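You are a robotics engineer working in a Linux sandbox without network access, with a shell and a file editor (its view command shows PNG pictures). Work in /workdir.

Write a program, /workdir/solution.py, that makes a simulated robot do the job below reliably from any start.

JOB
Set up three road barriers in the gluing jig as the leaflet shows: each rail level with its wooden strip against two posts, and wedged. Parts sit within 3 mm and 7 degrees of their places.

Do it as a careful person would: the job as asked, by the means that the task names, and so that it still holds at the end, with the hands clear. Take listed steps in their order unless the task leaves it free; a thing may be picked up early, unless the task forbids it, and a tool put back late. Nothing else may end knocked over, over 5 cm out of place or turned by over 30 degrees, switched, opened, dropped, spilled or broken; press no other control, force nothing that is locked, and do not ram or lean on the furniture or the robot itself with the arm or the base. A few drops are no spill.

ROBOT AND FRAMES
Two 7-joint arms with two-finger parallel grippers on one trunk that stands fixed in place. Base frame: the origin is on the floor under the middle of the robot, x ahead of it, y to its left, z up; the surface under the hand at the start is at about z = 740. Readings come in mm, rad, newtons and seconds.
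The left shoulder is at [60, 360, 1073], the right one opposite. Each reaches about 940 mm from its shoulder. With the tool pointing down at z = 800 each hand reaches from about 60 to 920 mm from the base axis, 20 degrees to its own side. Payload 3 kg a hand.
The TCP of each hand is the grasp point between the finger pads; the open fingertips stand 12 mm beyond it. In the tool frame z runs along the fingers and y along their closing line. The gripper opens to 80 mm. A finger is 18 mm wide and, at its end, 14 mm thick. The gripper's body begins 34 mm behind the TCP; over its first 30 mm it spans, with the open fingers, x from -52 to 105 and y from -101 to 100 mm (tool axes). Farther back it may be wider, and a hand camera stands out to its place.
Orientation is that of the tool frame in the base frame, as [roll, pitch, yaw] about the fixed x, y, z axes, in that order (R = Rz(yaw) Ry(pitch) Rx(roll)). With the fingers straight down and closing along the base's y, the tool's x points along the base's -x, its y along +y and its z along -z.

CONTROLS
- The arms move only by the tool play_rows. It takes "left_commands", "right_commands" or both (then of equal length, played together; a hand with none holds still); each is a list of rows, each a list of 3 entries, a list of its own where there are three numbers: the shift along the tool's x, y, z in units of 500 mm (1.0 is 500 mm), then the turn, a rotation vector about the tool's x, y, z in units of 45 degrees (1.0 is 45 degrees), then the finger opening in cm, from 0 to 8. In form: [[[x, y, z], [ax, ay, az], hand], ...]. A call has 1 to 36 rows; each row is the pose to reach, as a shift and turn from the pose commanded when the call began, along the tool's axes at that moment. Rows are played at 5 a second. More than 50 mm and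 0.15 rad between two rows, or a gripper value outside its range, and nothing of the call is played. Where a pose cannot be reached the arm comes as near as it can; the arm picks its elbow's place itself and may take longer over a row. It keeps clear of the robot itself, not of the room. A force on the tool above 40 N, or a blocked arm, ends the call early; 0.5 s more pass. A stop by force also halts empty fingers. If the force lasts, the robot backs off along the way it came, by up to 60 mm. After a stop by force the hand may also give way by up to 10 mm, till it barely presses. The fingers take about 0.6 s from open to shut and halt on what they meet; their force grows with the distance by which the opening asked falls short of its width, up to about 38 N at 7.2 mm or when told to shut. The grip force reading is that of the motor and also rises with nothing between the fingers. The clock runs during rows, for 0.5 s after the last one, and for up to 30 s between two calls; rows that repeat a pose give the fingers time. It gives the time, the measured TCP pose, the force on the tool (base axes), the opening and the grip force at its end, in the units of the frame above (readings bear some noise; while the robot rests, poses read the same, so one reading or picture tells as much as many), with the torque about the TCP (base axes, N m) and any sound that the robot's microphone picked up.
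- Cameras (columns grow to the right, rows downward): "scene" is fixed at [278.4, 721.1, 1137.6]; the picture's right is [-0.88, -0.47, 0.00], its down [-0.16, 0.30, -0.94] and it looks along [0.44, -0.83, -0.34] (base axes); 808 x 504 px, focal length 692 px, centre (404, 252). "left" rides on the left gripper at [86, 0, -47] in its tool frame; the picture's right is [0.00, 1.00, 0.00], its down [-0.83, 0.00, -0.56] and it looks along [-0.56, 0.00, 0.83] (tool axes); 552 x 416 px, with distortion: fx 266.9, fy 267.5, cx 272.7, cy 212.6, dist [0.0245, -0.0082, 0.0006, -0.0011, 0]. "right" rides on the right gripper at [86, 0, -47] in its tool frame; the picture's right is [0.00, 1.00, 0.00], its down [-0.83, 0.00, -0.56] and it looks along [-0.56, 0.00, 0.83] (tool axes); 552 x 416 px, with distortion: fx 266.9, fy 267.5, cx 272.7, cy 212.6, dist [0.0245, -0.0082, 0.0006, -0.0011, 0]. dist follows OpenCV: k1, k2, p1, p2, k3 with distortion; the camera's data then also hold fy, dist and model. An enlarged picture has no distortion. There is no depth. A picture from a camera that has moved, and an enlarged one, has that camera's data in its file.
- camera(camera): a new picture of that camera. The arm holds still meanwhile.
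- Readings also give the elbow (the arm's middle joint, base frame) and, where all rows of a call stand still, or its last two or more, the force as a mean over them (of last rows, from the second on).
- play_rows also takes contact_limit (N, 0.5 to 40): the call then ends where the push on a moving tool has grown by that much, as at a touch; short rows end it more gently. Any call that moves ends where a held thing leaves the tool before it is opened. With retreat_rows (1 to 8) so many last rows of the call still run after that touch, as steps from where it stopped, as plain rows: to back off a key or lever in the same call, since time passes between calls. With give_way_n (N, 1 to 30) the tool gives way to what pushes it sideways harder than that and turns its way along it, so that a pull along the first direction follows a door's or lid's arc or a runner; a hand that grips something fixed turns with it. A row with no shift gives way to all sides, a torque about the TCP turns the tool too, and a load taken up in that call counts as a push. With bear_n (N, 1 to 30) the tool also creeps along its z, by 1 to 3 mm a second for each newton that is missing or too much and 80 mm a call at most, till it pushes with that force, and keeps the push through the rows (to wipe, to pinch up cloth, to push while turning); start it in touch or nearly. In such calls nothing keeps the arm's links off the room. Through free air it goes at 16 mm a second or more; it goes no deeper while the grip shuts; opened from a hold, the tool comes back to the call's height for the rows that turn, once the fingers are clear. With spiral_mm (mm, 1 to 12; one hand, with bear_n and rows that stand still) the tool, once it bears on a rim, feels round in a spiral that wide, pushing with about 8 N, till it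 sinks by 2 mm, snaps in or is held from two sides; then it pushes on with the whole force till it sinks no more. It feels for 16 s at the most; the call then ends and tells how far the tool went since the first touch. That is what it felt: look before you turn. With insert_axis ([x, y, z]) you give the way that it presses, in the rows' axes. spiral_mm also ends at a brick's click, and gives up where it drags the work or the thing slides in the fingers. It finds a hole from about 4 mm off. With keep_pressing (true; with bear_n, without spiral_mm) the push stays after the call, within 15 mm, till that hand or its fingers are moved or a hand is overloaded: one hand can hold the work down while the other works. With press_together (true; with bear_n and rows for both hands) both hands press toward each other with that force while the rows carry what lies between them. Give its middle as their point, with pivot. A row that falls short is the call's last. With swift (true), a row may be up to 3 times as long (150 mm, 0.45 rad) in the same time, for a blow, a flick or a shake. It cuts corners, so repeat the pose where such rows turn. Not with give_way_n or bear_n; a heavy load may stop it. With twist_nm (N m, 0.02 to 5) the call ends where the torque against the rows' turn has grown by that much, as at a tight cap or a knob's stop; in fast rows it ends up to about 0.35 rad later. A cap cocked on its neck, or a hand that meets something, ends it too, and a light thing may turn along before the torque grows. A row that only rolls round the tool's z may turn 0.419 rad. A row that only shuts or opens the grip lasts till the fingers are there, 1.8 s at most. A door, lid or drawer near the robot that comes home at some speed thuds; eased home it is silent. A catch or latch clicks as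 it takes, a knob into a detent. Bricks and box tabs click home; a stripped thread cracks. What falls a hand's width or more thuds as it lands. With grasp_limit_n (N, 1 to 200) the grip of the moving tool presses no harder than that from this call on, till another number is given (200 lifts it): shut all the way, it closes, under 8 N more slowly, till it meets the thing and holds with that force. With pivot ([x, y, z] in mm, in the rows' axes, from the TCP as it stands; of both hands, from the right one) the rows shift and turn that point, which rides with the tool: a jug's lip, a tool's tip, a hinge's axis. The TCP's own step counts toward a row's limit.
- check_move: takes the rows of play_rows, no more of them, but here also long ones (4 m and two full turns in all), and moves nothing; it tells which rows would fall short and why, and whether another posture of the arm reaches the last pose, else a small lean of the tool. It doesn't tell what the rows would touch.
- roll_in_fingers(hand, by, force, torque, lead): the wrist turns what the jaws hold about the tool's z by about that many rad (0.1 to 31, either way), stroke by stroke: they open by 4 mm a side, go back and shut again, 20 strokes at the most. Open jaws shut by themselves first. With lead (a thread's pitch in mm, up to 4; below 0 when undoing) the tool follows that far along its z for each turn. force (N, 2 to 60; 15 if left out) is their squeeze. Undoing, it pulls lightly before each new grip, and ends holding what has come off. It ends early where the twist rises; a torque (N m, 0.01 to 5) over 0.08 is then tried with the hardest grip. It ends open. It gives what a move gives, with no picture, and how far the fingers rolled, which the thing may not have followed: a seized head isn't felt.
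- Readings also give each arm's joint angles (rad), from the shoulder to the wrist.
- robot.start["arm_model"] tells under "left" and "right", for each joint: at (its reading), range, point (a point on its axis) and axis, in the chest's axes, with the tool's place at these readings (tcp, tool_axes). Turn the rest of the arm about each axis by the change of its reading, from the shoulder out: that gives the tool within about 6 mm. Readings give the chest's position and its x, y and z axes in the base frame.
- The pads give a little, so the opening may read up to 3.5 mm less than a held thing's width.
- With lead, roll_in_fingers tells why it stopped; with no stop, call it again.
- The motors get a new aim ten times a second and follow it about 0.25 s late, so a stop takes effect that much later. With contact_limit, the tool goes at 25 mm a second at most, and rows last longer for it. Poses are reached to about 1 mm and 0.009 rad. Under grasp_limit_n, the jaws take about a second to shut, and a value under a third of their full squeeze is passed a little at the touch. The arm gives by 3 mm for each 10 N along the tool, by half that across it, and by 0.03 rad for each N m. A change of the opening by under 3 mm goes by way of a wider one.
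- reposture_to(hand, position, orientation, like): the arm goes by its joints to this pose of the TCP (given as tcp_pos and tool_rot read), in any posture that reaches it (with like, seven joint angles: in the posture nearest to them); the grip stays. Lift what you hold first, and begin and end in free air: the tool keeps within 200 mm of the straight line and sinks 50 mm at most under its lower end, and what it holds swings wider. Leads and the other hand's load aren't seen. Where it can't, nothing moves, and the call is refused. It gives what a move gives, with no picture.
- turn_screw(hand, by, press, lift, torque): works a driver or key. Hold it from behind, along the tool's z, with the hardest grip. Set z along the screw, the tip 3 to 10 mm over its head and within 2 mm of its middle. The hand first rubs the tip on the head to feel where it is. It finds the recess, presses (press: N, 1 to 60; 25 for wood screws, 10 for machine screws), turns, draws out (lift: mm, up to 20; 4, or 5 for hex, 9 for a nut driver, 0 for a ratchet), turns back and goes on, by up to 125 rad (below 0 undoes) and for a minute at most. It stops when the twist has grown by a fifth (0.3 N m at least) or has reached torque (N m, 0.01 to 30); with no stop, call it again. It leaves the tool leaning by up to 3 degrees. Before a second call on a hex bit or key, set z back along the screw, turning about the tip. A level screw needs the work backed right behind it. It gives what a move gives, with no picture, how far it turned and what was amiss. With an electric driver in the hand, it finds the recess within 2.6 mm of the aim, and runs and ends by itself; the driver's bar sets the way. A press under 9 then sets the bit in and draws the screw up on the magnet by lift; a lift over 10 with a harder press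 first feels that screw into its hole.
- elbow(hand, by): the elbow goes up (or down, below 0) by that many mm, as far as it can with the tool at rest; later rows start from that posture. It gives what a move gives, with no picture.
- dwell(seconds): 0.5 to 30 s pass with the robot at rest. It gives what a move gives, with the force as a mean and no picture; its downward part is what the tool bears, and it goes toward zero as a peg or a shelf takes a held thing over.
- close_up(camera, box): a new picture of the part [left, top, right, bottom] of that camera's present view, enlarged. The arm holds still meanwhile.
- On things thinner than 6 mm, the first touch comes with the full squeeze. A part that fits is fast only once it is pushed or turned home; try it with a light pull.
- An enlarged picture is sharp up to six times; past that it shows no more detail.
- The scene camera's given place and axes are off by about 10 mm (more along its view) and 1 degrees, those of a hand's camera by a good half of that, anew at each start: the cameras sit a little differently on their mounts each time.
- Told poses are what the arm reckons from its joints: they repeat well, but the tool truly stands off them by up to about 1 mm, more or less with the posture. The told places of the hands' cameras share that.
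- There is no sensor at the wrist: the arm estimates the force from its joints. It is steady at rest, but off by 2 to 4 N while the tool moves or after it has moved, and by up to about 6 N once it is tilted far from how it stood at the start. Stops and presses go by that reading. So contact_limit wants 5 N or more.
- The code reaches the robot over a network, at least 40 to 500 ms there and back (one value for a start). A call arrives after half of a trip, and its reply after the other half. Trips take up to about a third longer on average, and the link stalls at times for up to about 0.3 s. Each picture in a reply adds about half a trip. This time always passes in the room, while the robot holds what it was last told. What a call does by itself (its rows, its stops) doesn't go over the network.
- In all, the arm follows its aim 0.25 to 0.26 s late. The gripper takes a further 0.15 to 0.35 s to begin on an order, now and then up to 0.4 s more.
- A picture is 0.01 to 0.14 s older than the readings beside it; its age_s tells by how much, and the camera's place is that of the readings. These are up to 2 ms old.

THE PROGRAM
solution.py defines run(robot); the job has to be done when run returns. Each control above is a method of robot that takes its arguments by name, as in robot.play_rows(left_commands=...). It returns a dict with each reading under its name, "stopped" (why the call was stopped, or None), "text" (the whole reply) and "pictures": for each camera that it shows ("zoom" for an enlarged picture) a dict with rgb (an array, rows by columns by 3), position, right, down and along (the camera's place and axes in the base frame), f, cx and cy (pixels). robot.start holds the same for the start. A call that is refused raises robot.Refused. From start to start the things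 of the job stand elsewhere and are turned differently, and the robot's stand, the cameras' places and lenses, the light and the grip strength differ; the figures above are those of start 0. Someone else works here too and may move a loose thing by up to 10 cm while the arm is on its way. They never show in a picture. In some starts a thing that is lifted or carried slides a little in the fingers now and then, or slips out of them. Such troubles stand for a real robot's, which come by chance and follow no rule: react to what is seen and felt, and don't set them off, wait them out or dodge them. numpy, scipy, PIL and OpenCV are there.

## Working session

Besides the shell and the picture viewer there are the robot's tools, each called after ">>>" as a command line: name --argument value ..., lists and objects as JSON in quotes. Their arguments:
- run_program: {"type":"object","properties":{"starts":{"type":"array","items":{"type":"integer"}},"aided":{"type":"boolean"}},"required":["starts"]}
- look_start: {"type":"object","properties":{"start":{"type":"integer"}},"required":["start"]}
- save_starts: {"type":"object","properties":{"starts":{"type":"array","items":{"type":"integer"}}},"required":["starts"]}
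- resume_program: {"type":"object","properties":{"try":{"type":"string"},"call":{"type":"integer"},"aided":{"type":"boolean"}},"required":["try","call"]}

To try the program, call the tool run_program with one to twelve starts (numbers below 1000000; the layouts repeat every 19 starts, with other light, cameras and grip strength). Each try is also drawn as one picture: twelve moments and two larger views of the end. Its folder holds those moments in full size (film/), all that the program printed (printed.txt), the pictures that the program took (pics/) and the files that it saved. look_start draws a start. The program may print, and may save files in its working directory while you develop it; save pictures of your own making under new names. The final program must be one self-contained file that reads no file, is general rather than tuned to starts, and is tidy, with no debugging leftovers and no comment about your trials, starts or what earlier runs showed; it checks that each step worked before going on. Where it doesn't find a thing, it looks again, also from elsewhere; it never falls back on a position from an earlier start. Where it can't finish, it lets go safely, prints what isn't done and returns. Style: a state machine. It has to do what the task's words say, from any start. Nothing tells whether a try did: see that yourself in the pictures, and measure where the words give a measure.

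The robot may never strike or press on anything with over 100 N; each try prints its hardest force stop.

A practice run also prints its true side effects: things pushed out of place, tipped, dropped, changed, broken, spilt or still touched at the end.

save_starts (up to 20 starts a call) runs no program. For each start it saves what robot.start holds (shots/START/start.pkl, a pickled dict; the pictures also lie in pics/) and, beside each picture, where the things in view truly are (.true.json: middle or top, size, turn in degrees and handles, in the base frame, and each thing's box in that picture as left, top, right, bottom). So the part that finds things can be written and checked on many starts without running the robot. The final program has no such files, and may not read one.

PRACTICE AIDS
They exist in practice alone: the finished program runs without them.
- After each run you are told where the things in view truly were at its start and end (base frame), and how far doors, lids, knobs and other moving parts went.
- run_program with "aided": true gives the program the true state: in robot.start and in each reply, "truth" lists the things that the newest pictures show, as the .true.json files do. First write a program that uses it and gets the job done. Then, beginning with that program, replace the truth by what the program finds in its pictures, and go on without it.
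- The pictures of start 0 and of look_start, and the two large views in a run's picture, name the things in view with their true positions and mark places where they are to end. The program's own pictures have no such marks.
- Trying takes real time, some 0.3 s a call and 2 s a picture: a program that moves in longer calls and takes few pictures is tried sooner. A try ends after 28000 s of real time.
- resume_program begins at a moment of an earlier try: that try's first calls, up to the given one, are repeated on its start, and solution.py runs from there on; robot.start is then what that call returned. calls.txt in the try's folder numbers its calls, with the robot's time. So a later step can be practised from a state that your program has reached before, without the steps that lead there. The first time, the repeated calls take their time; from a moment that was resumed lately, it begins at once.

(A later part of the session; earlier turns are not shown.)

>>> run_program --starts '[32,33,34,35,20,21,24,26]' --aided true

```text
start 32: the program ran to its end; ended at 2741 s after 1139 calls; force stops 0; side effects: none; picture: runs/024_start32/film.png
truly, at the start (base frame, mm): gluing jig middle [640.0, 30.0, 763.0], turned -90.0 degrees; large barrier post middle [528.0, 385.0, 765.0], turned -100.0 degrees; large barrier post middle [517.0, 287.0, 763.0], turned 117.0 degrees; large barrier rail middle [521.0, -241.0, 743.0], turned -87.0 degrees; red wedge middle [501.0, 224.0, 745.0], turned -117.0 degrees; large barrier post middle [665.0, 401.0, 767.0], turned -45.0 degrees; large barrier post middle [640.0, 303.0, 767.0], turned -88.0 degrees; large barrier rail middle [603.0, -259.0, 764.0], turned -90.0 degrees; red wedge middle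 [617.0, 181.0, 766.0], turned 1.0 degrees; large barrier post middle [897.0, 329.0, 759.0], turned 23.0 degrees; large barrier post middle [710.0, 303.0, 767.0], turned -94.0 degrees; large barrier rail middle [648.0, -259.0, 764.0], turned -90.0 degrees; red wedge middle [693.0, 179.0, 766.0], turned -156.0 degrees; rail board middle [643.0, -259.0, 754.0], turned -90.0 degrees; post board middle [640.0, 305.0, 755.0], turned -90.0 degrees; finished sample barrier middle [721.0, -260.0, 767.0], turned -90.0 degrees
truly, at the end (base frame, mm): gluing jig middle [640.0, 30.0, 763.0], turned -90.0 degrees; large barrier post middle [588.0, -40.0, 776.0], turned 90.0 degrees; large barrier post middle [716.0, 100.0, 776.0], turned 90.0 degrees; large barrier rail middle [521.0, -241.0, 743.0], turned -87.0 degrees; red wedge middle [501.0, 224.0, 745.0], turned -117.0 degrees; large barrier post middle [716.0, -40.0, 776.0], turned -90.0 degrees; large barrier post middle [652.0, -40.0, 776.0], turned -90.0 degrees; large barrier rail middle [603.0, -259.0, 764.0], turned -90.0 degrees; red wedge middle [617.0, 181.0, 766.0], turned 1.0 degrees; large barrier post middle [995.0, 331.0, 759.0], turned 23.0 degrees; large barrier post middle [652.0, 100.0, 776.0], turned -90.0 degrees; large barrier rail middle [648.0, -259.0, 764.0], turned -90.0 degrees; red wedge middle [693.0, 179.0, 766.0], turned -156.0 degrees; barrier leaflet middle [893.0, 25.0, 873.0], turned -81.0 degrees; finished sample barrier middle [721.0, -260.0, 767.0], turned -90.0 degrees; rail board middle [643.0, -259.0, 754.0], turned -90.0 degrees
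DEV TIME LIMIT
real s 3134 troubles 16 wall -586

start 33: the program ran to its end; ended at 940 s after 534 calls; force stops 0; side effects: none; picture: runs/024_start33/film.png
truly, at the start (base frame, mm): gluing jig middle [640.0, -120.0, 763.0], turned -90.0 degrees; large barrier post middle [519.0, 220.0, 763.0], turned 82.0 degrees; large barrier post middle [440.0, 121.0, 759.0], turned -155.0 degrees; large barrier rail middle [487.0, -422.0, 749.0], turned 138.0 degrees; red wedge middle [558.0, 50.0, 774.0], turned -130.0 degrees; large barrier post middle [612.0, 198.0, 767.0], turned 170.0 degrees; large barrier post middle [630.0, 131.0, 767.0], turned 3.0 degrees; large barrier rail middle [597.0, -433.0, 764.0], turned -93.0 degrees; red wedge middle [638.0, 80.0, 774.0], turned -90.0 degrees; large barrier post middle [630.0, 333.0, 759.0], turned -142.0 degrees; large barrier post middle [707.0, 164.0, 767.0], turned -6.0 degrees; large barrier rail middle [642.0, -435.0, 764.0], turned -93.0 degrees; red wedge middle [733.0, 61.0, 774.0], turned -26.0 degrees; post board middle [640.0, 155.0, 755.0], turned -90.0 degrees; green rag middle [627.0, 426.0, 761.0], its own corners [[632.0, 486.0, 742.0], [545.0, 451.0, 742.0], [702.0, 447.0, 764.0], [729.0, 438.0, 741.0]], 24% lying open; rail board middle [637.0, -435.0, 754.0], turned -93.0 degrees
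truly, at the end (base frame, mm): gluing jig middle [640.0, -120.0, 763.0], turned -90.0 degrees; large barrier post middle [652.0, -190.0, 776.0], turned 90.0 degrees; large barrier post middle [716.0, -190.0, 776.0], turned -90.0 degrees; large barrier rail middle [573.0, -120.0, 784.0], turned -90.0 degrees; red wedge middle [626.0, -120.0, 783.0], turned -90.0 degrees; large barrier post middle [716.0, -50.0, 776.0], turned 90.0 degrees; large barrier post middle [588.0, -50.0, 776.0], turned -90.0 degrees; large barrier rail middle [637.0, -120.0, 784.0], turned -90.0 degrees; red wedge middle [691.0, -120.0, 783.0], turned -90.0 degrees; large barrier post middle [588.0, -190.0, 776.0], turned 90.0 degrees; large barrier post middle [652.0, -50.0, 776.0], turned -90.0 degrees; large barrier rail middle [701.0, -120.0, 784.0], turned -90.0 degrees; red wedge middle [562.0, -120.0, 783.0], turned -90.0 degrees; rail board middle [637.0, -435.0, 754.0], turned -93.0 degrees; green rag middle [627.0, 426.0, 761.0], its own corners [[632.0, 486.0, 742.0], [545.0, 451.0, 742.0], [702.0, 447.0, 764.0], [729.0, 438.0, 741.0]], 24% lying open; finished sample barrier middle [715.0, -439.0, 767.0], turned -93.0 degrees
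All three barriers are set up and wedged.
real s 932 troubles 0 wall -737

start 34: the program ran to its end; ended at 1306 s after 673 calls; force stops 0; side effects: none; picture: runs/024_start34/film.png
truly, at the start (base frame, mm): gluing jig middle [690.0, -20.0, 763.0], turned -90.0 degrees; large barrier post middle [633.0, 357.0, 767.0], turned -119.0 degrees; large barrier post middle [575.0, 228.0, 765.0], turned -35.0 degrees; large barrier rail middle [561.0, -307.0, 745.0], turned -81.0 degrees; red wedge middle [602.0, 151.0, 774.0], turned -168.0 degrees; large barrier post middle [805.0, 399.0, 759.0], turned -98.0 degrees; large barrier post middle [676.0, 266.0, 767.0], turned -6.0 degrees; large barrier rail middle [650.0, -305.0, 764.0], turned -90.0 degrees; red wedge middle [731.0, 130.0, 766.0], turned -9.0 degrees; large barrier post middle [760.0, 327.0, 767.0], turned -87.0 degrees; large barrier post middle [838.0, 239.0, 759.0], turned 51.0 degrees; large barrier rail middle [695.0, -305.0, 764.0], turned -90.0 degrees; red wedge middle [789.0, 119.0, 756.0], turned 180.0 degrees; rail board middle [690.0, -305.0, 754.0], turned -90.0 degrees; finished sample barrier middle [768.0, -305.0, 767.0], turned -90.0 degrees; post board middle [690.0, 255.0, 755.0], turned -90.0 degrees
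truly, at the end (base frame, mm): gluing jig middle [690.0, -20.0, 763.0], turned -90.0 degrees; large barrier post middle [702.0, -90.0, 776.0], turned 90.0 degrees; large barrier post middle [766.0, -90.0, 776.0], turned -90.0 degrees; large barrier rail middle [623.0, -20.0, 784.0], turned -90.0 degrees; red wedge middle [741.0, -20.0, 783.0], turned -90.0 degrees; large barrier post middle [638.0, -90.0, 776.0], turned 90.0 degrees; large barrier post middle [766.0, 50.0, 776.0], turned -90.0 degrees; large barrier rail middle [687.0, -20.0, 784.0], turned -90.0 degrees; red wedge middle [677.0, -20.0, 783.0], turned -90.0 degrees; large barrier post middle [702.0, 50.0, 776.0], turned -90.0 degrees; large barrier post middle [638.0, 50.0, 776.0], turned 90.0 degrees; large barrier rail middle [751.0, -20.0, 784.0], turned -90.0 degrees; red wedge middle [613.0, -20.0, 783.0], turned -90.0 degrees; rail board middle [689.0, -305.0, 754.0], turned -90.0 degrees; green rag middle [677.0, 526.0, 761.0], its own corners [[682.0, 586.0, 742.0], [595.0, 551.0, 742.0], [752.0, 547.0, 764.0], [779.0, 538.0, 741.0]], 24% lying open
All three barriers are set up and wedged.
real s 1229 troubles 1 wall -644

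start 35: the program ran to its end; ended at 879 s after 557 calls; force stops 0; side effects: none; picture: runs/024_start35/film.png
truly, at the start (base frame, mm): gluing jig middle [690.0, -20.0, 763.0], turned -90.0 degrees; large barrier post middle [520.0, 213.0, 759.0], turned -5.0 degrees; large barrier post middle [596.0, 243.0, 767.0], turned 48.0 degrees; large barrier rail middle [528.0, -322.0, 748.0], turned -28.0 degrees; red wedge middle [593.0, 147.0, 774.0], turned 73.0 degrees; large barrier post middle [651.0, 384.0, 763.0], turned 59.0 degrees; large barrier post middle [678.0, 257.0, 767.0], turned 105.0 degrees; large barrier rail middle [654.0, -290.0, 764.0], turned -92.0 degrees; red wedge middle [732.0, 147.0, 774.0], turned 144.0 degrees; large barrier post middle [752.0, 411.0, 759.0], turned -114.0 degrees; large barrier post middle [819.0, 262.0, 763.0], turned -135.0 degrees; large barrier rail middle [699.0, -292.0, 764.0], turned -92.0 degrees; red wedge middle [813.0, 195.0, 766.0], turned -12.0 degrees; post board middle [690.0, 255.0, 755.0], turned -90.0 degrees; green rag middle [677.0, 526.0, 761.0], its own corners [[681.0, 587.0, 742.0], [595.0, 551.0, 742.0], [751.0, 547.0, 764.0], [779.0, 539.0, 741.0]], 24% lying open; rail board middle [694.0, -292.0, 754.0], turned -92.0 degrees
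truly, at the end (base frame, mm): gluing jig middle [690.0, -20.0, 763.0], turned -90.0 degrees; large barrier post middle [766.0, -89.0, 776.0], turned 90.0 degrees; large barrier post middle [766.0, 50.0, 776.0], turned -90.0 degrees; large barrier rail middle [623.0, -20.0, 784.0], turned 90.0 degrees; red wedge middle [613.0, -19.0, 783.0], turned -90.0 degrees; large barrier post middle [638.0, -90.0, 776.0], turned -90.0 degrees; large barrier post middle [702.0, 50.0, 776.0], turned 90.0 degrees; large barrier rail middle [751.0, -19.0, 784.0], turned -90.0 degrees; red wedge middle [677.0, -20.0, 783.0], turned -90.0 degrees; large barrier post middle [702.0, -90.0, 776.0], turned 90.0 degrees; large barrier post middle [638.0, 50.0, 776.0], turned 90.0 degrees; large barrier rail middle [687.0, -20.0, 784.0], turned -90.0 degrees; red wedge middle [740.0, -19.0, 783.0], turned -90.0 degrees; rail board middle [694.0, -292.0, 754.0], turned -92.0 degrees; green rag middle [677.0, 526.0, 761.0], its own corners [[681.0, 587.0, 742.0], [595.0, 551.0, 742.0], [751.0, 547.0, 764.0], [779.0, 539.0, 741.0]], 24% lying open
All three barriers are set up and wedged.
real s 946 troubles 0 wall -636

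start 20: the program ran to its end; ended at 1121 s after 576 calls; force stops 0; side effects: none; picture: runs/024_start20/film.png
truly, at the start (base frame, mm): gluing jig middle [740.0, -70.0, 763.0], turned -90.0 degrees; large barrier post middle [568.0, 366.0, 759.0], turned 122.0 degrees; large barrier post middle [600.0, 214.0, 759.0], turned -17.0 degrees; large barrier rail middle [556.0, -261.0, 743.0], turned 78.0 degrees; red wedge middle [644.0, 115.0, 774.0], turned 44.0 degrees; large barrier post middle [697.0, 381.0, 759.0], turned 157.0 degrees; large barrier post middle [740.0, 203.0, 767.0], turned -88.0 degrees; large barrier rail middle [697.0, -352.0, 764.0], turned -80.0 degrees; red wedge middle [710.0, 140.0, 774.0], turned -145.0 degrees; large barrier post middle [776.0, 381.0, 759.0], turned -31.0 degrees; large barrier post middle [797.0, 196.0, 767.0], turned -173.0 degrees; large barrier rail middle [741.0, -345.0, 764.0], turned -80.0 degrees; red wedge middle [828.0, 134.0, 774.0], turned -98.0 degrees; rail board middle [736.0, -346.0, 754.0], turned -80.0 degrees; finished sample barrier middle [813.0, -332.0, 767.0], turned -80.0 degrees; post board middle [740.0, 205.0, 755.0], turned -90.0 degrees
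truly, at the end (base frame, mm): gluing jig middle [704.0, -72.0, 763.0], turned -90.0 degrees; large barrier post middle [653.0, -2.0, 776.0], turned 90.0 degrees; large barrier post middle [780.0, -143.0, 776.0], turned 90.0 degrees; large barrier rail middle [638.0, -72.0, 784.0], turned 90.0 degrees; red wedge middle [755.0, -72.0, 783.0], turned -90.0 degrees; large barrier post middle [717.0, -2.0, 776.0], turned 90.0 degrees; large barrier post middle [716.0, -142.0, 776.0], turned -90.0 degrees; large barrier rail middle [701.0, -72.0, 784.0], turned -90.0 degrees; red wedge middle [691.0, -72.0, 783.0], turned -90.0 degrees; large barrier post middle [653.0, -142.0, 776.0], turned -90.0 degrees; large barrier post middle [781.0, -3.0, 776.0], turned 90.0 degrees; large barrier rail middle [766.0, -72.0, 784.0], turned -90.0 degrees; red wedge middle [627.0, -72.0, 783.0], turned -90.0 degrees; rail board middle [737.0, -346.0, 754.0], turned -80.0 degrees
All three barriers are set up and wedged.
real s 1049 troubles 0 wall -688

start 21: the program ran to its end; ended at 942 s after 567 calls; force stops 0; side effects: none; picture: runs/024_start21/film.png
truly, at the start (base frame, mm): gluing jig middle [690.0, -70.0, 763.0], turned -90.0 degrees; large barrier post middle [610.0, 311.0, 767.0], turned 10.0 degrees; large barrier post middle [575.0, 242.0, 765.0], turned -138.0 degrees; large barrier rail middle [563.0, -363.0, 748.0], turned 102.0 degrees; red wedge middle [565.0, 69.0, 747.0], turned 78.0 degrees; large barrier post middle [680.0, 321.0, 765.0], turned 31.0 degrees; large barrier post middle [690.0, 203.0, 767.0], turned -88.0 degrees; large barrier rail middle [649.0, -372.0, 764.0], turned -87.0 degrees; red wedge middle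 [665.0, 141.0, 774.0], turned -99.0 degrees; large barrier post middle [790.0, 358.0, 759.0], turned -102.0 degrees; large barrier post middle [831.0, 202.0, 759.0], turned -48.0 degrees; large barrier rail middle [694.0, -369.0, 764.0], turned -87.0 degrees; red wedge middle [731.0, 120.0, 774.0], turned 127.0 degrees; post board middle [690.0, 205.0, 755.0], turned -90.0 degrees; rail board middle [689.0, -369.0, 754.0], turned -87.0 degrees; finished sample barrier middle [767.0, -365.0, 767.0], turned -87.0 degrees
truly, at the end (base frame, mm): gluing jig middle [690.0, -70.0, 763.0], turned -90.0 degrees; large barrier post middle [766.0, 0.0, 776.0], turned -90.0 degrees; large barrier post middle [766.0, -140.0, 776.0], turned -90.0 degrees; large barrier rail middle [623.0, -70.0, 784.0], turned 90.0 degrees; red wedge middle [612.0, -70.0, 783.0], turned -90.0 degrees; large barrier post middle [702.0, -140.0, 776.0], turned -90.0 degrees; large barrier post middle [702.0, 0.0, 776.0], turned -90.0 degrees; large barrier rail middle [687.0, -70.0, 784.0], turned -90.0 degrees; red wedge middle [741.0, -70.0, 783.0], turned -90.0 degrees; large barrier post middle [638.0, 0.0, 776.0], turned -90.0 degrees; large barrier post middle [638.0, -140.0, 776.0], turned -90.0 degrees; large barrier rail middle [751.0, -70.0, 784.0], turned -90.0 degrees; red wedge middle [676.0, -70.0, 783.0], turned -90.0 degrees; rail board middle [689.0, -370.0, 754.0], turned -87.0 degrees; green rag middle [677.0, 476.0, 761.0], its own corners [[682.0, 536.0, 742.0], [595.0, 501.0, 742.0], [752.0, 497.0, 764.0], [779.0, 488.0, 741.0]], 24% lying open; finished sample barrier middle [767.0, -365.0, 767.0], turned -86.0 degrees
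All three barriers are set up and wedged.
real s 971 troubles 0 wall -688

start 24: the program ran to its end; ended at 955 s after 574 calls; force stops 0; side effects: none; picture: runs/024_start24/film.png
truly, at the start (base frame, mm): gluing jig middle [690.0, 30.0, 763.0], turned -90.0 degrees; large barrier post middle [531.0, 355.0, 759.0], turned 175.0 degrees; large barrier post middle [608.0, 290.0, 767.0], turned -30.0 degrees; large barrier rail middle [555.0, -203.0, 749.0], turned -54.0 degrees; red wedge middle [538.0, 186.0, 766.0], turned -81.0 degrees; large barrier post middle [697.0, 349.0, 767.0], turned -73.0 degrees; large barrier post middle [690.0, 286.0, 767.0], turned -85.0 degrees; large barrier rail middle [653.0, -251.0, 764.0], turned -91.0 degrees; red wedge middle [663.0, 198.0, 774.0], turned 102.0 degrees; large barrier post middle [756.0, 364.0, 767.0], turned -84.0 degrees; large barrier post middle [789.0, 269.0, 767.0], turned 157.0 degrees; large barrier rail middle [698.0, -251.0, 764.0], turned -91.0 degrees; red wedge middle [735.0, 182.0, 774.0], turned 83.0 degrees; rail board middle [693.0, -251.0, 754.0], turned -91.0 degrees; finished sample barrier middle [771.0, -252.0, 767.0], turned -91.0 degrees; post board middle [690.0, 288.0, 755.0], turned -87.0 degrees
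truly, at the end (base frame, mm): gluing jig middle [690.0, 30.0, 763.0], turned -90.0 degrees; large barrier post middle [766.0, -40.0, 776.0], turned 90.0 degrees; large barrier post middle [702.0, -40.0, 776.0], turned -90.0 degrees; large barrier rail middle [623.0, 30.0, 784.0], turned -90.0 degrees; red wedge middle [741.0, 30.0, 783.0], turned -90.0 degrees; large barrier post middle [702.0, 100.0, 776.0], turned -90.0 degrees; large barrier post middle [638.0, -40.0, 776.0], turned -90.0 degrees; large barrier rail middle [751.0, 30.0, 784.0], turned -90.0 degrees; red wedge middle [613.0, 30.0, 783.0], turned -90.0 degrees; large barrier post middle [638.0, 100.0, 776.0], turned -90.0 degrees; large barrier post middle [766.0, 100.0, 776.0], turned 90.0 degrees; large barrier rail middle [687.0, 30.0, 784.0], turned -90.0 degrees; red wedge middle [676.0, 30.0, 783.0], turned -90.0 degrees; rail board middle [693.0, -251.0, 754.0], turned -91.0 degrees; green rag middle [677.0, 576.0, 761.0], its own corners [[682.0, 636.0, 742.0], [595.0, 601.0, 742.0], [752.0, 597.0, 764.0], [779.0, 588.0, 741.0]], 24% lying open
All three barriers are set up and wedged.
real s 972 troubles 1 wall -588

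start 26: the program ran to its end; ended at 908 s after 568 calls; force stops 0; side effects: none; picture: runs/024_start26/film.png
truly, at the start (base frame, mm): gluing jig middle [640.0, -70.0, 763.0], turned -90.0 degrees; large barrier post middle [517.0, 271.0, 763.0], turned -93.0 degrees; large barrier post middle [460.0, 98.0, 759.0], turned -75.0 degrees; large barrier rail middle [462.0, -299.0, 743.0], turned 89.0 degrees; red wedge middle [590.0, 142.0, 774.0], turned -84.0 degrees; large barrier post middle [639.0, 313.0, 767.0], turned -129.0 degrees; large barrier post middle [640.0, 203.0, 767.0], turned -88.0 degrees; large barrier rail middle [600.0, -339.0, 764.0], turned -88.0 degrees; red wedge middle [670.0, 152.0, 774.0], turned 96.0 degrees; large barrier post middle [780.0, 220.0, 759.0], turned -3.0 degrees; large barrier post middle [710.0, 203.0, 767.0], turned -94.0 degrees; large barrier rail middle [645.0, -337.0, 764.0], turned -88.0 degrees; red wedge middle [743.0, 149.0, 774.0], turned -19.0 degrees; rail board middle [640.0, -337.0, 754.0], turned -88.0 degrees; post board middle [640.0, 205.0, 755.0], turned -90.0 degrees; finished sample barrier middle [718.0, -335.0, 767.0], turned -88.0 degrees
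truly, at the end (base frame, mm): gluing jig middle [640.0, -70.0, 763.0], turned -90.0 degrees; large barrier post middle [588.0, -140.0, 776.0], turned -90.0 degrees; large barrier post middle [716.0, -140.0, 776.0], turned -90.0 degrees; large barrier rail middle [573.0, -70.0, 784.0], turned 90.0 degrees; red wedge middle [691.0, -70.0, 783.0], turned -90.0 degrees; large barrier post middle [716.0, 0.0, 776.0], turned 90.0 degrees; large barrier post middle [652.0, -140.0, 776.0], turned -90.0 degrees; large barrier rail middle [701.0, -69.0, 784.0], turned -90.0 degrees; red wedge middle [563.0, -70.0, 783.0], turned -90.0 degrees; large barrier post middle [588.0, 0.0, 776.0], turned -90.0 degrees; large barrier post middle [652.0, 0.0, 776.0], turned -90.0 degrees; large barrier rail middle [637.0, -70.0, 784.0], turned -90.0 degrees; red wedge middle [626.0, -70.0, 783.0], turned -90.0 degrees; rail board middle [640.0, -337.0, 754.0], turned -88.0 degrees; green rag middle [627.0, 476.0, 761.0], its own corners [[631.0, 537.0, 742.0], [545.0, 501.0, 742.0], [701.0, 497.0, 764.0], [729.0, 489.0, 741.0]], 24% lying open; finished sample barrier middle [718.0, -335.0, 767.0], turned -88.0 degrees
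All three barriers are set up and wedged.
real s 948 troubles 0 wall -688
```

```bash
cd /workdir; grep -E "TROUBLE|STOP|FETCH|SAID|SURVEY|SEARCH|post \[ ?(9[0-9][0-9]|10)" runs/024_start32/log.txt | sed -E 's/ +/ /g' | cut -c1-190 | head -60; for s in 34 24; do grep -E "TROUBLE|STOP|SAID|SLIDE" runs/024_start$s/log.txt | cut -c1-200; done
```

```text
 97 150 SURVEY
156 302 FETCH left post [664.9 401.6 767.1] tilt 0.0 yaw 44.7 | true d 0.6 tilt 0 yaw 45.0 cost 3 grip [ 0. 0. 34.] w22 open 36 lean 0 place 0 goal [716. -40. 758.]
181 342 FETCH left post [517.1 286.6 765.1] tilt 11.6 yaw 27.6 | true d 2.2 tilt 12 yaw 207.0 cost 7 grip [ 0. -1. 33.] w22 open 36 lean 11 place 1 goal [716. 100. 758.]
204 379 FETCH left post [640.1 303.5 767.1] tilt 0.0 yaw 2.2 | true d 0.5 tilt 0 yaw 2.0 cost 4 grip [ 0. 0. 34.] w22 open 36 lean 0 place 2 goal [652. -40. 758.]
227 414 FETCH left post [710.2 303.7 767.1] tilt 0.0 yaw -183.6 | true d 0.8 tilt 0 yaw -4.0 cost 4 grip [ 0. 0. 34.] w22 open 36 lean 0 place 3 goal [652. 100. 758.]
250 448 FETCH left post [527.7 384.7 766.5] tilt 20.8 yaw -189.4 | true d 1.6 tilt 21 yaw -10.0 cost 6 grip [ 0. -1. 33.] w22 open 36 lean 21 place 4 goal [588. -40. 758.]
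275 495 FETCH left post [897.7 329.5 759.1] tilt 0.0 yaw -247.1 | true d 0.8 tilt 0 yaw 113.0 cost 62 grip [12. 0. 35.] w11 open 25 lean 30 place None goal [440. 20. 741.]
279 505 recognise post at [898. 329. 752.]: 0.08 post [924.4 304.8 752.8] tilt 112.0 yaw 15.8 | true d 75.6 tilt 0 yaw 113.0
279 505 SEARCH
308 734 SURVEY
439 1038 recognise post at [ 950. -186. 753.]: 0.52 post [ 956.1 -167.9 762.9] tilt 82.0 yaw -145.3 | true d 272.3 tilt 0 yaw 0.0
451 1071 recheck True 0.61 post [ 956.1 -167.9 762.9] tilt 82.0 yaw -145.3 | true d 272.3 tilt 0 yaw 0.0
539 1440 doubts post [ 956.1 -167.9 762.9] tilt 82.0 yaw -145.3 | true d 272.3 tilt 0 yaw 0.0; post [ 882.8 -180.8 772. ] tilt 81.9 yaw -77.8 | true d 218.3 tilt 0 yaw 0.0; post [ 714.4 -597
551 1467 recognise post at [ 957. -175. 762.]: 0.05 post [ 963.8 -165.5 752.8] tilt 112.0 yaw -92.5 | true d 278.7 tilt 0 yaw 0.0
555 1492 TROUBLE no post can be brought to its place
576 1515 SURVEY
584 1526 recognise post at [ 955. -191. 753.]: 0.28 post [ 923.5 -205. 753.8] tilt 107.2 yaw -165.6 | true d 266.1 tilt 0 yaw 0.0
721 1801 recognise post at [ 960. -186. 753.]: 0.52 post [ 955.2 -167.9 760.9] tilt 81.9 yaw -261.2 | true d 271.7 tilt 0 yaw 0.0
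735 1848 recheck True 0.61 post [ 955.2 -167.9 760.9] tilt 81.9 yaw -261.2 | true d 271.7 tilt 0 yaw 0.0
823 2212 doubts post [ 955.2 -167.9 760.9] tilt 81.9 yaw -261.2 | true d 271.7 tilt 0 yaw 0.0; post [ 882.4 -180.7 770.3] tilt 81.9 yaw -98.1 | true d 218.0 tilt 0 yaw 0.0; post [636.1 -50.7
835 2238 recognise post at [ 956. -175. 760.]: 0.04 post [ 953.6 -162.3 755.9] tilt 103.5 yaw 19.5 | true d 268.0 tilt 0 yaw 0.0
845 2272 TROUBLE no post can be brought to its place
865 2292 SURVEY
873 2304 recognise post at [ 957. -191. 753.]: 0.33 post [ 922.5 -205.2 753.9] tilt 107.1 yaw -165.9 | true d 265.4 tilt 0 yaw 0.0
1004 2552 recognise post at [ 958. -187. 753.]: 0.53 post [ 948.5 -169.1 762.9] tilt 81.9 yaw -261.3 | true d 266.2 tilt 0 yaw 0.0
1020 2619 recheck True 0.63 post [ 948.5 -169.1 762.9] tilt 81.9 yaw -261.3 | true d 266.2 tilt 0 yaw 0.0
1098 3018 doubts post [ 948.5 -169.1 762.9] tilt 81.9 yaw -261.3 | true d 266.2 tilt 0 yaw 0.0; post [ 886.4 -179. 762.9] tilt 81.8 yaw -261.1 | true d 220.3 tilt 0 yaw 0.0; post [747.8 546.
1135 3115 recognise post at [ 949. -176. 762.]: 0.04 post [ 921.4 -167.9 755.9] tilt 103.5 yaw -61.8 | true d 242.8 tilt 0 yaw 0.0
253  472 STOP stopped in row 4 (left hand): the held thing left the tool; the commanded pose is now the measured one
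253  472 TROUBLE the left arm was stopped: stopped in row 4 (left hand): the held thing left the tool; the commanded pose is now the measured one
461  890 FETCH right rail [ 562.  -307.3  745.3] tilt 111.2 yaw -171.5 | true d 1.1 tilt 68 yaw 8.0 cost 53 grip [-14.   0.  -6.] w36 open 50 lean 0 place None goal [ 506. -266.  745.] SLIDE
464  897 SLIDE_CLEAR
239  411 TROUBLE the fingers did not close on the post
271  449 STOP stopped in row 3 (left hand): the held thing left the tool; the commanded pose is now the measured one
412  714 FETCH right rail [ 554.8 -202.7  744.9] tilt 92.9 yaw 35.9 | true d 4.1 tilt 94 yaw 36.0 cost 54 grip [15. -1. -1.] w36 open 50 lean 0 place None goal [ 451. -186.  745.] SLIDE
```

View /workdir/runs/024_start32/film.png

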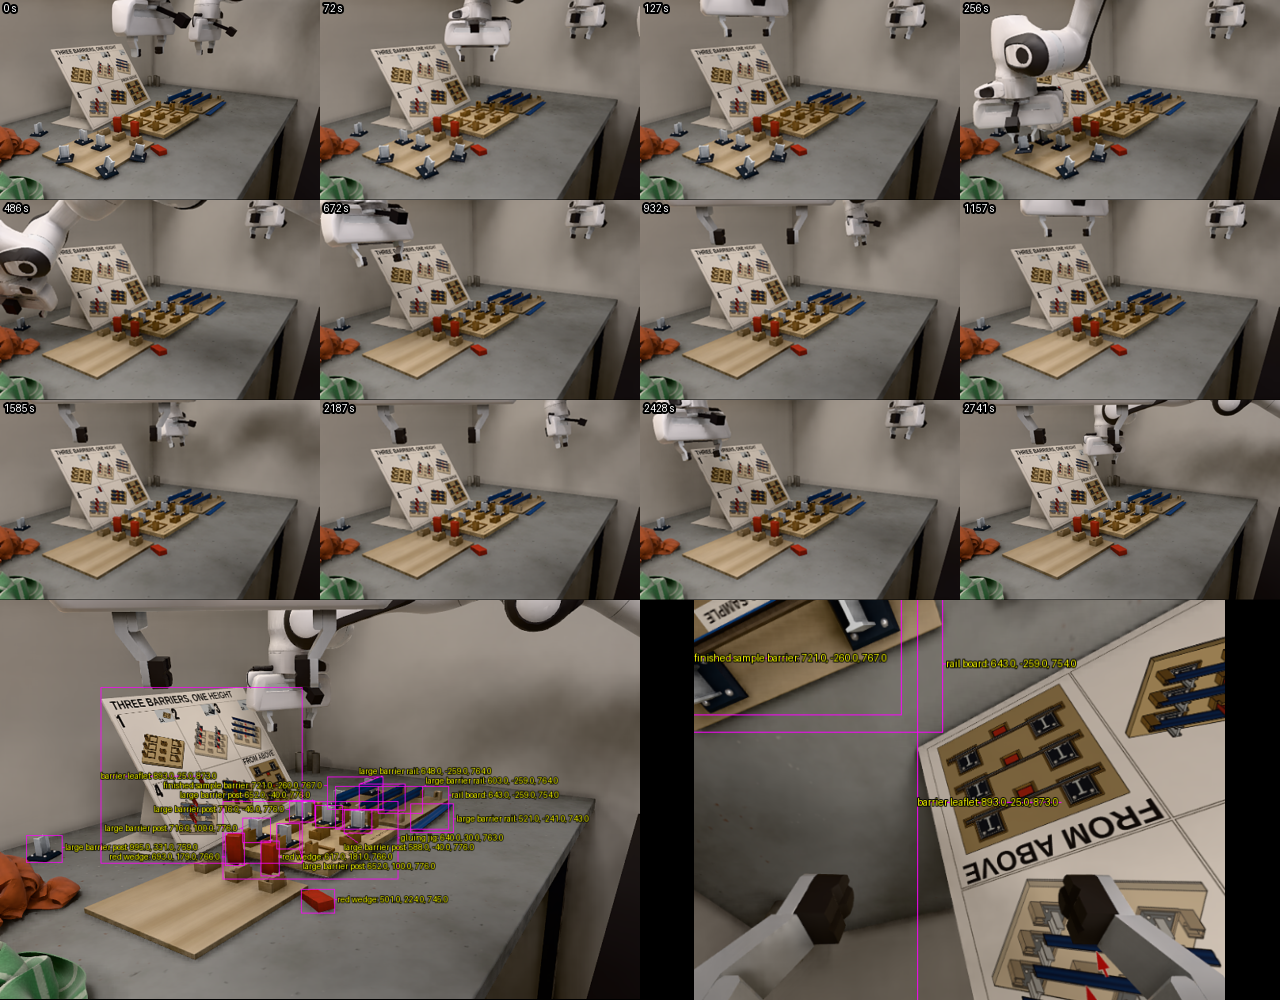

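```bash
cd /workdir; wc -l src/*.py; cat src/a_geom.py src/b_models.py
```

```text
   190 src/a_geom.py
   187 src/b_models.py
   329 src/c_vision.py
    97 src/d_arms.py
   182 src/e_rig.py
   308 src/f_bench.py
   364 src/g_plan.py
   706 src/h_job.py
  2363 total
"""Sets up three road barriers in the gluing jig: six posts, three rails, three wedges.

Every part is found by fitting its solid model to the hand cameras' pictures, carried by a
grasp that is checked against a model of the bench, measured again in the fingers, set in
by touch and looked at once more before the state machine goes on.
Lengths are in mm; a pose is a 4 x 4 matrix.
"""
import itertools
from collections import namedtuple
from contextlib import suppress

import cv2
import numpy as np
from scipy.optimize import least_squares
from scipy.spatial import ConvexHull, cKDTree
from scipy.spatial.transform import Rotation

# ---------------------------------------------------------------- poses

EX, EY, EZ = np.eye(3)


def pose(rot=None, at=(0, 0, 0)):
    out = np.eye(4)
    if rot is not None:
        out[:3, :3] = rot
    out[:3, 3] = at
    return out


def shift(x=0.0, y=0.0, z=0.0):
    return pose(None, (x, y, z))


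def spin(vector):
    """The rotation matrix of a rotation vector."""
    return cv2.Rodrigues(np.asarray(vector, float))[0]


def about(axis, degrees):
    return spin(np.radians(degrees) * np.asarray(axis, float))


def rotvec(rot):
    return Rotation.from_matrix(rot).as_rotvec()


def inverse(frame):
    return pose(frame[:3, :3].T, -frame[:3, :3].T @ frame[:3, 3])


def carry(frame, points):
    return np.asarray(points, float) @ frame[:3, :3].T + frame[:3, 3]


def unit(vector):
    return vector / np.maximum(np.linalg.norm(vector, axis=-1, keepdims=True), 1e-12)


def cross(a, b):
    return a[..., [1, 2, 0]] * b[..., [2, 0, 1]] - a[..., [2, 0, 1]] * b[..., [1, 2, 0]]


def apart(a, b):
    """How far two poses lie apart, in mm and degrees."""
    cosine = (np.sum(a[:3, :3] * b[:3, :3]) - 1) / 2
    return np.linalg.norm(a[:3, 3] - b[:3, 3]), np.degrees(np.arccos(np.clip(cosine, -1, 1)))


def heading(vector):
    return np.degrees(np.arctan2(vector[1], vector[0]))


def turned(frame, rot, centre):
    """The pose after a turn about a point of the room."""
    return pose(rot, centre - rot @ centre) @ frame


# ---------------------------------------------------------------- solid models

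def block(xs, ys, zs):
    return np.array(list(itertools.product(xs, ys, zs)), float)


def prism(profile, axis, ends):
    """A convex profile drawn out along an axis."""
    return np.array([np.insert(np.array(p, float), axis, end) for p in profile for end in ends])


class Solid:
    """A convex piece of one material."""

    def __init__(self, corners, material):
        self.corners, self.material = corners, material
        planes = ConvexHull(corners).equations
        self.planes = planes[np.sort(np.unique(planes.round(4) + 0.0, axis=0, return_index=True)[1])]
        self.touching = np.abs(corners @ self.planes[:, :3].T + self.planes[:, 3]) < 1e-3

    def edges(self):
        shared = self.touching.astype(int) @ self.touching.T
        return list(zip(*np.nonzero(np.triu(shared, 1) >= 2)))

    def skin(self, step):
        """Points spread over all faces."""
        points = [self.corners]
        for i, j in self.edges():
            count = int(np.linalg.norm(self.corners[j] - self.corners[i]) / step) + 2
            points.append(np.linspace(self.corners[i], self.corners[j], count))
        for plane, on in zip(self.planes, self.touching.T):
            rim = self.corners[on]
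            u = unit(rim[1] - rim[0])
            axes = np.array([u, cross(plane[:3], u)])
            flat = (rim - rim[0]) @ axes.T
            grid = block(*(np.arange(lo + step / 2, hi, step) for lo, hi in zip(flat.min(0), flat.max(0))), [0])
            if len(grid):
                grid = rim[0] + grid[:, :2] @ axes
                points.append(grid[(grid @ self.planes[:, :3].T + self.planes[:, 3]).max(1) < 1e-3])
        return np.vstack(points)


class Shape:
    """A union of convex solids, with sample points on the edges that a camera can see."""

    def __init__(self, pieces, step, skin_step=3.0, most=60):
        self.solids = [Solid(*piece) for piece in pieces]
        self.materials = np.array([s.material for s in self.solids])
        self.corners = np.vstack([s.corners for s in self.solids])
        self.low, self.high = self.corners.min(0), self.corners.max(0)
        self.middle = (self.low + self.high) / 2
        self.radius = np.linalg.norm(self.high - self.middle)
        self.box = block(*zip(self.low, self.high))
        self.planes = np.vstack([s.planes for s in self.solids]).astype(np.float32)
        self.first = np.cumsum([0] + [len(s.planes) for s in self.solids[:-1]])
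        self._sample_edges(step, most)
        skin = np.vstack([s.skin(skin_step) for s in self.solids])
        self.skin = skin[np.unique((skin / min(skin_step / 2, 1.5)).round(), axis=0, return_index=True)[1]]

    def gaps(self, points):
        """For each point and solid, about how far the point lies outside it."""
        heights = points.astype(np.float32) @ self.planes[:, :3].T + self.planes[:, 3]
        return np.maximum.reduceat(heights, self.first, axis=1)

    def _sample_edges(self, step, most):
        ends, shares, base = [], [], 0
        for solid in self.solids:
            for i, j in solid.edges():
                length = np.linalg.norm(solid.corners[j] - solid.corners[i])
                count = min(int(np.ceil((length / step) ** 0.8)), most) if length > min(1.5 * step, 2.2) else 0
                ends += [(base + i, base + j)] * count
                shares += [(k + 0.7) / (count + 0.4) for k in range(count)]
            base += len(solid.corners)
        ends, shares = np.array(ends), np.array(shares)[:, None]
        a, b = self.corners[ends[:, 0]], self.corners[ends[:, 1]]
        points, along = a + shares * (b - a), unit(b - a)
        u = unit(cross(along, np.array([0.31, 0.57, 0.76])))
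        v = cross(along, u)
        names = np.unique(self.materials, return_inverse=True)[1]
        ring = []
        for angle in np.linspace(0, 2 * np.pi, 24, endpoint=False):
            gaps = self.gaps(points + 0.15 * (np.cos(angle) * u + np.sin(angle) * v))
            ring.append(np.where(gaps.min(1) < 0, names[gaps.argmin(1)], -1))
        ring = np.array(ring)
        filled = (ring >= 0).sum(0)
        mixed = ((ring >= 0) & (ring != ring.max(0))).any(0)
        keep = (filled < 23) & (mixed | (np.abs(filled - 12) > 1))
        self.points, self.along = points[keep], along[keep]
        self.ends, self.shares = ends[keep], shares[keep]

    def _spans(self, points, eye, grow):
        """Where the rays from the eye enter and leave each solid; 1 is at the point."""
        normals, offsets = self.planes[:, :3], self.planes[:, 3] - np.float32(grow)
        start = normals @ eye.astype(np.float32) + offsets
        rate = (points - eye).astype(np.float32) @ normals.T
        rate[np.abs(rate) < 1e-6] = 1e-6
        when = -start / rate
        return (np.maximum.reduceat(np.where(rate < 0, when, 0), self.first, axis=1),
                np.minimum.reduceat(np.where(rate > 0, when, 9), self.first, axis=1))

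    def hides(self, points, eye, grow=-0.04):
        """Which of the points this shape hides from the eye; all in its own frame."""
        enter, leave = self._spans(points, eye, grow)
        return (enter < np.minimum(leave, 1)).any(1)

    def shows(self, points, eye):
        """The material that the eye sees in the direction of each point, or an empty name."""
        enter, leave = self._spans(points, eye, 0.0)
        enter[enter >= leave] = 9
        return np.where(enter.min(1) < 9, self.materials[enter.argmin(1)], "")


# ---------------------------------------------------------------- the things of the job

JIG_TOP, BOARD_TOP = 17.4, 8.0
ROWS = (-52.0, 12.0, 76.0)
WEDGE_HOLDERS, RAIL_HOLDERS = (-59.7, 5.3, 70.3), (-85.0, -40.0, 5.0)
POST_Y, RAIL_X, RAIL_Z, WEDGE_X = 70.0, -15.0, 26.75, -18.3


def moved(pieces, x=0.0, y=0.0, z=0.0):
    return [(corners + (x, y, z), material) for corners, material in pieces]


def mirrored(profile):
    return [(a, side * b) for a, b in profile for side in (-1, 1)]


def post_pieces():
    """Origin under the middle of the foot, x along the web, z up."""
    foot = np.vstack([block((-19.6, 19.6), (-19.6, 19.6), (0, 2.9)), block((-17.1, 17.1), (-17.1, 17.1), (6.7,))])
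    flange = prism(mirrored([(11.25, 5.7), (9.4, 5.7), (8.5, 1.6)]), 2, (6.7, 37.2))
    web = block((-8.5, 8.5), (-1.6, 1.6), (6.7, 37.2))
    return [(foot, "dark"), (flange, "grey"), (flange * (-1, 1, 1), "grey"), (web, "grey")]


def rail_pieces():
    """Origin in the middle, x toward the wooden strip, y along the rail."""
    half = prism([(-1.15, 0), (-1.15, 10.5), (-2.1, 10.5), (-3.3, 5.0), (-2.2, 0)], 1, (-105, 105))
    back = block((-1.15, -0.95), (-105, 105), (-10.5, 10.5))
    strip = prism(mirrored([(-0.95, 5.5), (2.0, 5.5), (3.3, 4.2)]), 1, (-105, 105))
    return [(half, "blue"), (half * (1, 1, -1), "blue"), (back, "dark"), (strip, "brown")]


def wedge_pieces():
    """Origin under the straight face, which looks along x; the thin end is down."""
    levels = [block((bevel - 8.85 - z / 10, -bevel), (bevel - 12, 12 - bevel), (z,))
              for z, bevel in ((0, 1.2), (1.2, 0), (51.1, 0), (52, 0.9))]
    return [(np.vstack(levels), "red")]


def socket_pieces():
    side = prism([(12.4, 0), (16.9, 0), (16.9, 14.4), (14.4, 14.4), (12.4, 12.4)], 0, (-19.4, 4.6))
    back = prism([(-19.4, 0), (-9.8, 0), (-11.4, 18.9), (-13.7, 21.8), (-19.4, 21.8)], 1, (-12.4, 12.4))
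    lip = prism([(4.6, 0), (0, 0), (0, 10.35), (1.5, 11.85), (4.6, 11.85)], 1, (-12.4, 12.4))
    return [(corners, "wood") for corners in (side, side * (1, -1, 1), back, lip)]


def fork_pieces(seat):
    top = seat + 13.5
    prong = prism([(3.5, seat), (7.6, seat), (7.6, top), (5.5, top), (3.5, top - 2)], 1, (94.2, 109.4))
    end = prism([(105.4, seat), (109.4, seat), (109.4, top), (107.4, top), (105.4, top - 2)], 0, (-3.5, 3.5))
    fork = (block((-7.6, 7.6), (94.2, 109.4), (0, seat)), prong, prong * (-1, 1, 1), end)
    return [(corners * (1, side, 1), "wood") for corners in fork for side in (-1, 1)]


def pocket_pieces():
    profile = [(19.95, 0), (23.6, 0), (23.6, 4.9), (21.45, 4.9), (19.95, 3.4)]
    wall = np.array([(r, side * r, z) for r, z in profile for side in (-1, 1)])
    return [(wall @ about(EZ, turn).T, "wood") for turn in (0, 90, 180, 270)]


def jaw_pieces():
    """The fingertips of the fully open gripper as its own camera sees them, in the tool frame."""
    pad = [(side * x, z) for x, z in ((8.8, -6.0), (8.8, 8.0), (7.2, 10.2), (3.5, 12.0)) for side in (-1, 1)]
    back = [(0.977 * x, z - 0.2) for x, z in pad]
    return [(prism(profile, 1, (side * inner, side * outer)), material) for side in (-1, 1)
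            for profile, inner, outer, material in ((pad, 39.9, 49.4, "dark"), (back, 48.2, 54.4, "grey"))]


def plate(half_x, half_y, bottom, top):
    return [(block((-half_x, half_x), (-half_y, half_y), (bottom, top)), "wood")]


def pair(pieces):
    return moved(pieces, y=-POST_Y) + moved(pieces, y=POST_Y)


def in_rows(pieces, xs, y, z):
    return [piece for x in xs for piece in moved(pieces, x, y, z)]


JIG_PLATE = plate(109.7, 119.75, 4.0, JIG_TOP)
JIG_ROW = pair(pocket_pieces()) + moved(fork_pieces(16.3), RAIL_X) + moved(socket_pieces(), WEDGE_X)
SHAPES = {
    "post": Shape(post_pieces(), 1.6, 2.5),
    "rail": Shape(rail_pieces(), 0.9, 2.5, 30),
    "wedge": Shape(wedge_pieces(), 1.0, 2.5),
    "sample": Shape(pair(post_pieces()) + moved(rail_pieces(), -14.55, 0, RAIL_Z), 3.0),
    "jig": Shape(JIG_PLATE + in_rows(JIG_ROW, ROWS, 0, JIG_TOP), 9.0, 3.5),
    "post board": Shape(plate(104.7, 109.7, 0, BOARD_TOP)
                        + in_rows(socket_pieces(), WEDGE_HOLDERS, -75, BOARD_TOP), 5.0, 3.5),
    "rail board": Shape(plate(104.8, 119.8, 0, BOARD_TOP)
                        + in_rows(fork_pieces(6.0), RAIL_HOLDERS, 0, BOARD_TOP), 5.0, 3.5),
    "leaflet": Shape([(prism([(0, 7), (149, 265), (151.6, 263.5), (2.6, 5.5)], 1, (-210, 210)), "paper")], 3.0, 8.0),
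    "jaws": Shape(jaw_pieces(), 1.0, 20.0),
}
HALF_TURNS = {"post": pose(about(EZ, 180)), "rail": pose(about(EX, 180))}
WEDGE_FLIP = turned(np.eye(4), about(EY, -5.7) @ about(EZ, 180), np.array([-5.72, 0, 26]))
PLACES = ([("post", shift(x, y, JIG_TOP)) for x in ROWS[::-1] for y in (-POST_Y, POST_Y)]
          + [("rail", shift(x + RAIL_X, 0, JIG_TOP + RAIL_Z)) for x in ROWS[::-1]]
          + [("wedge", shift(x + WEDGE_X, 0, JIG_TOP)) for x in ROWS[::-1]])
# How a part may come to rest short of its seat, in the frame of its place.
PERCHES = {
    "post": [shift(z=4)] + [turned(np.eye(4), about(axis, 7), 19.6 * cross(axis, EZ)) for axis in (EX, EY, -EX, -EY)],
    "rail": [shift(z=5), shift(z=12)] + [turned(np.eye(4), about(EX, 3.4 * way), -105 * way * EY) for way in (-1, 1)],
    "wedge": [shift(z=z) for z in (4, 9, 14)],
}
HOLDERS = ([("post board", "wedge", shift(x, -75, BOARD_TOP)) for x in WEDGE_HOLDERS]
           + [("rail board", "rail", shift(x, 0, BOARD_TOP + 16.5)) for x in RAIL_HOLDERS])

# The gripper in the tool frame; a finger's y counts outward from the face of its pad.
FINGER = Shape([(prism([(side * x, z) for x, z in ((9.3, -5.5), (9.3, 10.0), (7.0, 12.3)) for side in (-1, 1)],
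                       1, (0, 14.4)), "dark"),
                (np.vstack([block((-9.3, 9.3), (0, 14.4), (3,)), block((-10.5, 10.5), (0, 26.5), (-22, -36))]),
                 "grey")], 50.0, 4.0)
GRIPPER = Shape([(corners, "grey") for corners in (
    np.vstack([block((-20, 20), (-101, 101), (-34,)), block((-32, 32), (-103, 103), (-85, -112))]),
    block((-53, 0), (-17, 17), (-80, -44)),
    prism([(92, -46), (107, -68), (28, -102), (28, -82), (68, -60)], 1, (-14, 14)),
    prism([48 * about(EZ, turn)[0, :2] for turn in range(0, 360, 45)], 2, (-112, -330)),
    prism([96 * about(EZ, turn)[0, :2] for turn in range(0, 360, 45)], 2, (-112, -152)))], 50.0, 9.0)
# The room that is left around a resting hand.
BERTH = Shape([(prism([140 * about(EZ, turn)[0, :2] for turn in range(0, 360, 30)], 2, (30, -380)), "grey")],
              50.0, 14.0)


class Thing:
    """A shape at a pose."""

    def __init__(self, kind, frame, shape=None):
        self.kind, self.frame, self.shape = kind, frame, shape or SHAPES[kind]
        self.views, self.doubtful = [], False

    @property
    def middle(self):
        return carry(self.frame, self.shape.middle)

    @property
    def box(self):
        return carry(self.frame, self.shape.box)

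    @property
    def skin(self):
        return carry(self.frame, self.shape.skin)

    @property
    def bottom(self):
        return carry(self.frame, self.shape.corners)[:, 2].min()

    @property
    def settled(self):
        """Whether it has been made out beyond doubt, from two directions."""
        rays = unit(np.array([view.eye for view in self.views]).reshape(-1, 3) - self.middle)
        return not self.doubtful and (rays @ rays.T < 0.95).any()

    def at(self, frame):
        return Thing(self.kind, frame, self.shape)

    def gaps(self, points):
        return self.shape.gaps(carry(inverse(self.frame), points)).min(1)

    def hides(self, points, eye, grow):
        rays = unit(points - eye)
        near = np.linalg.norm(cross(rays, self.middle - eye), axis=1) < self.shape.radius + grow
        if near.any():
            back = inverse(self.frame)
            near[near] = self.shape.hides(carry(back, points[near]), carry(back, eye), grow)
        return near


def alike(kind, frame):
    """All poses in which a part looks the same."""
    return [frame, frame @ HALF_TURNS[kind]] if kind in HALF_TURNS else [frame]


def miss(kind, frame, goal):
    """How far a part's middle is from a goal and how far it is turned, in mm and degrees."""
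    middle = shift(*SHAPES[kind].middle)
    return min((apart(twin @ middle, goal @ middle) for twin in alike(kind, frame)), key=lambda m: m[1])


def sits_at(part, goal):
    """Whether a part is down in its seat; there the forks leave a rail no play along its length."""
    off = (carry(inverse(goal), part.middle) - part.shape.middle) * (1, 0.4 if part.kind == "rail" else 1, 1)
    ends_off = np.linalg.norm(cross(part.frame[:3, 1], goal[:3, 1])) * part.shape.high[1]
    return np.linalg.norm(off) < 2.4 and miss(part.kind, part.frame, goal)[1] < 5.5 and ends_off < 2.6
```

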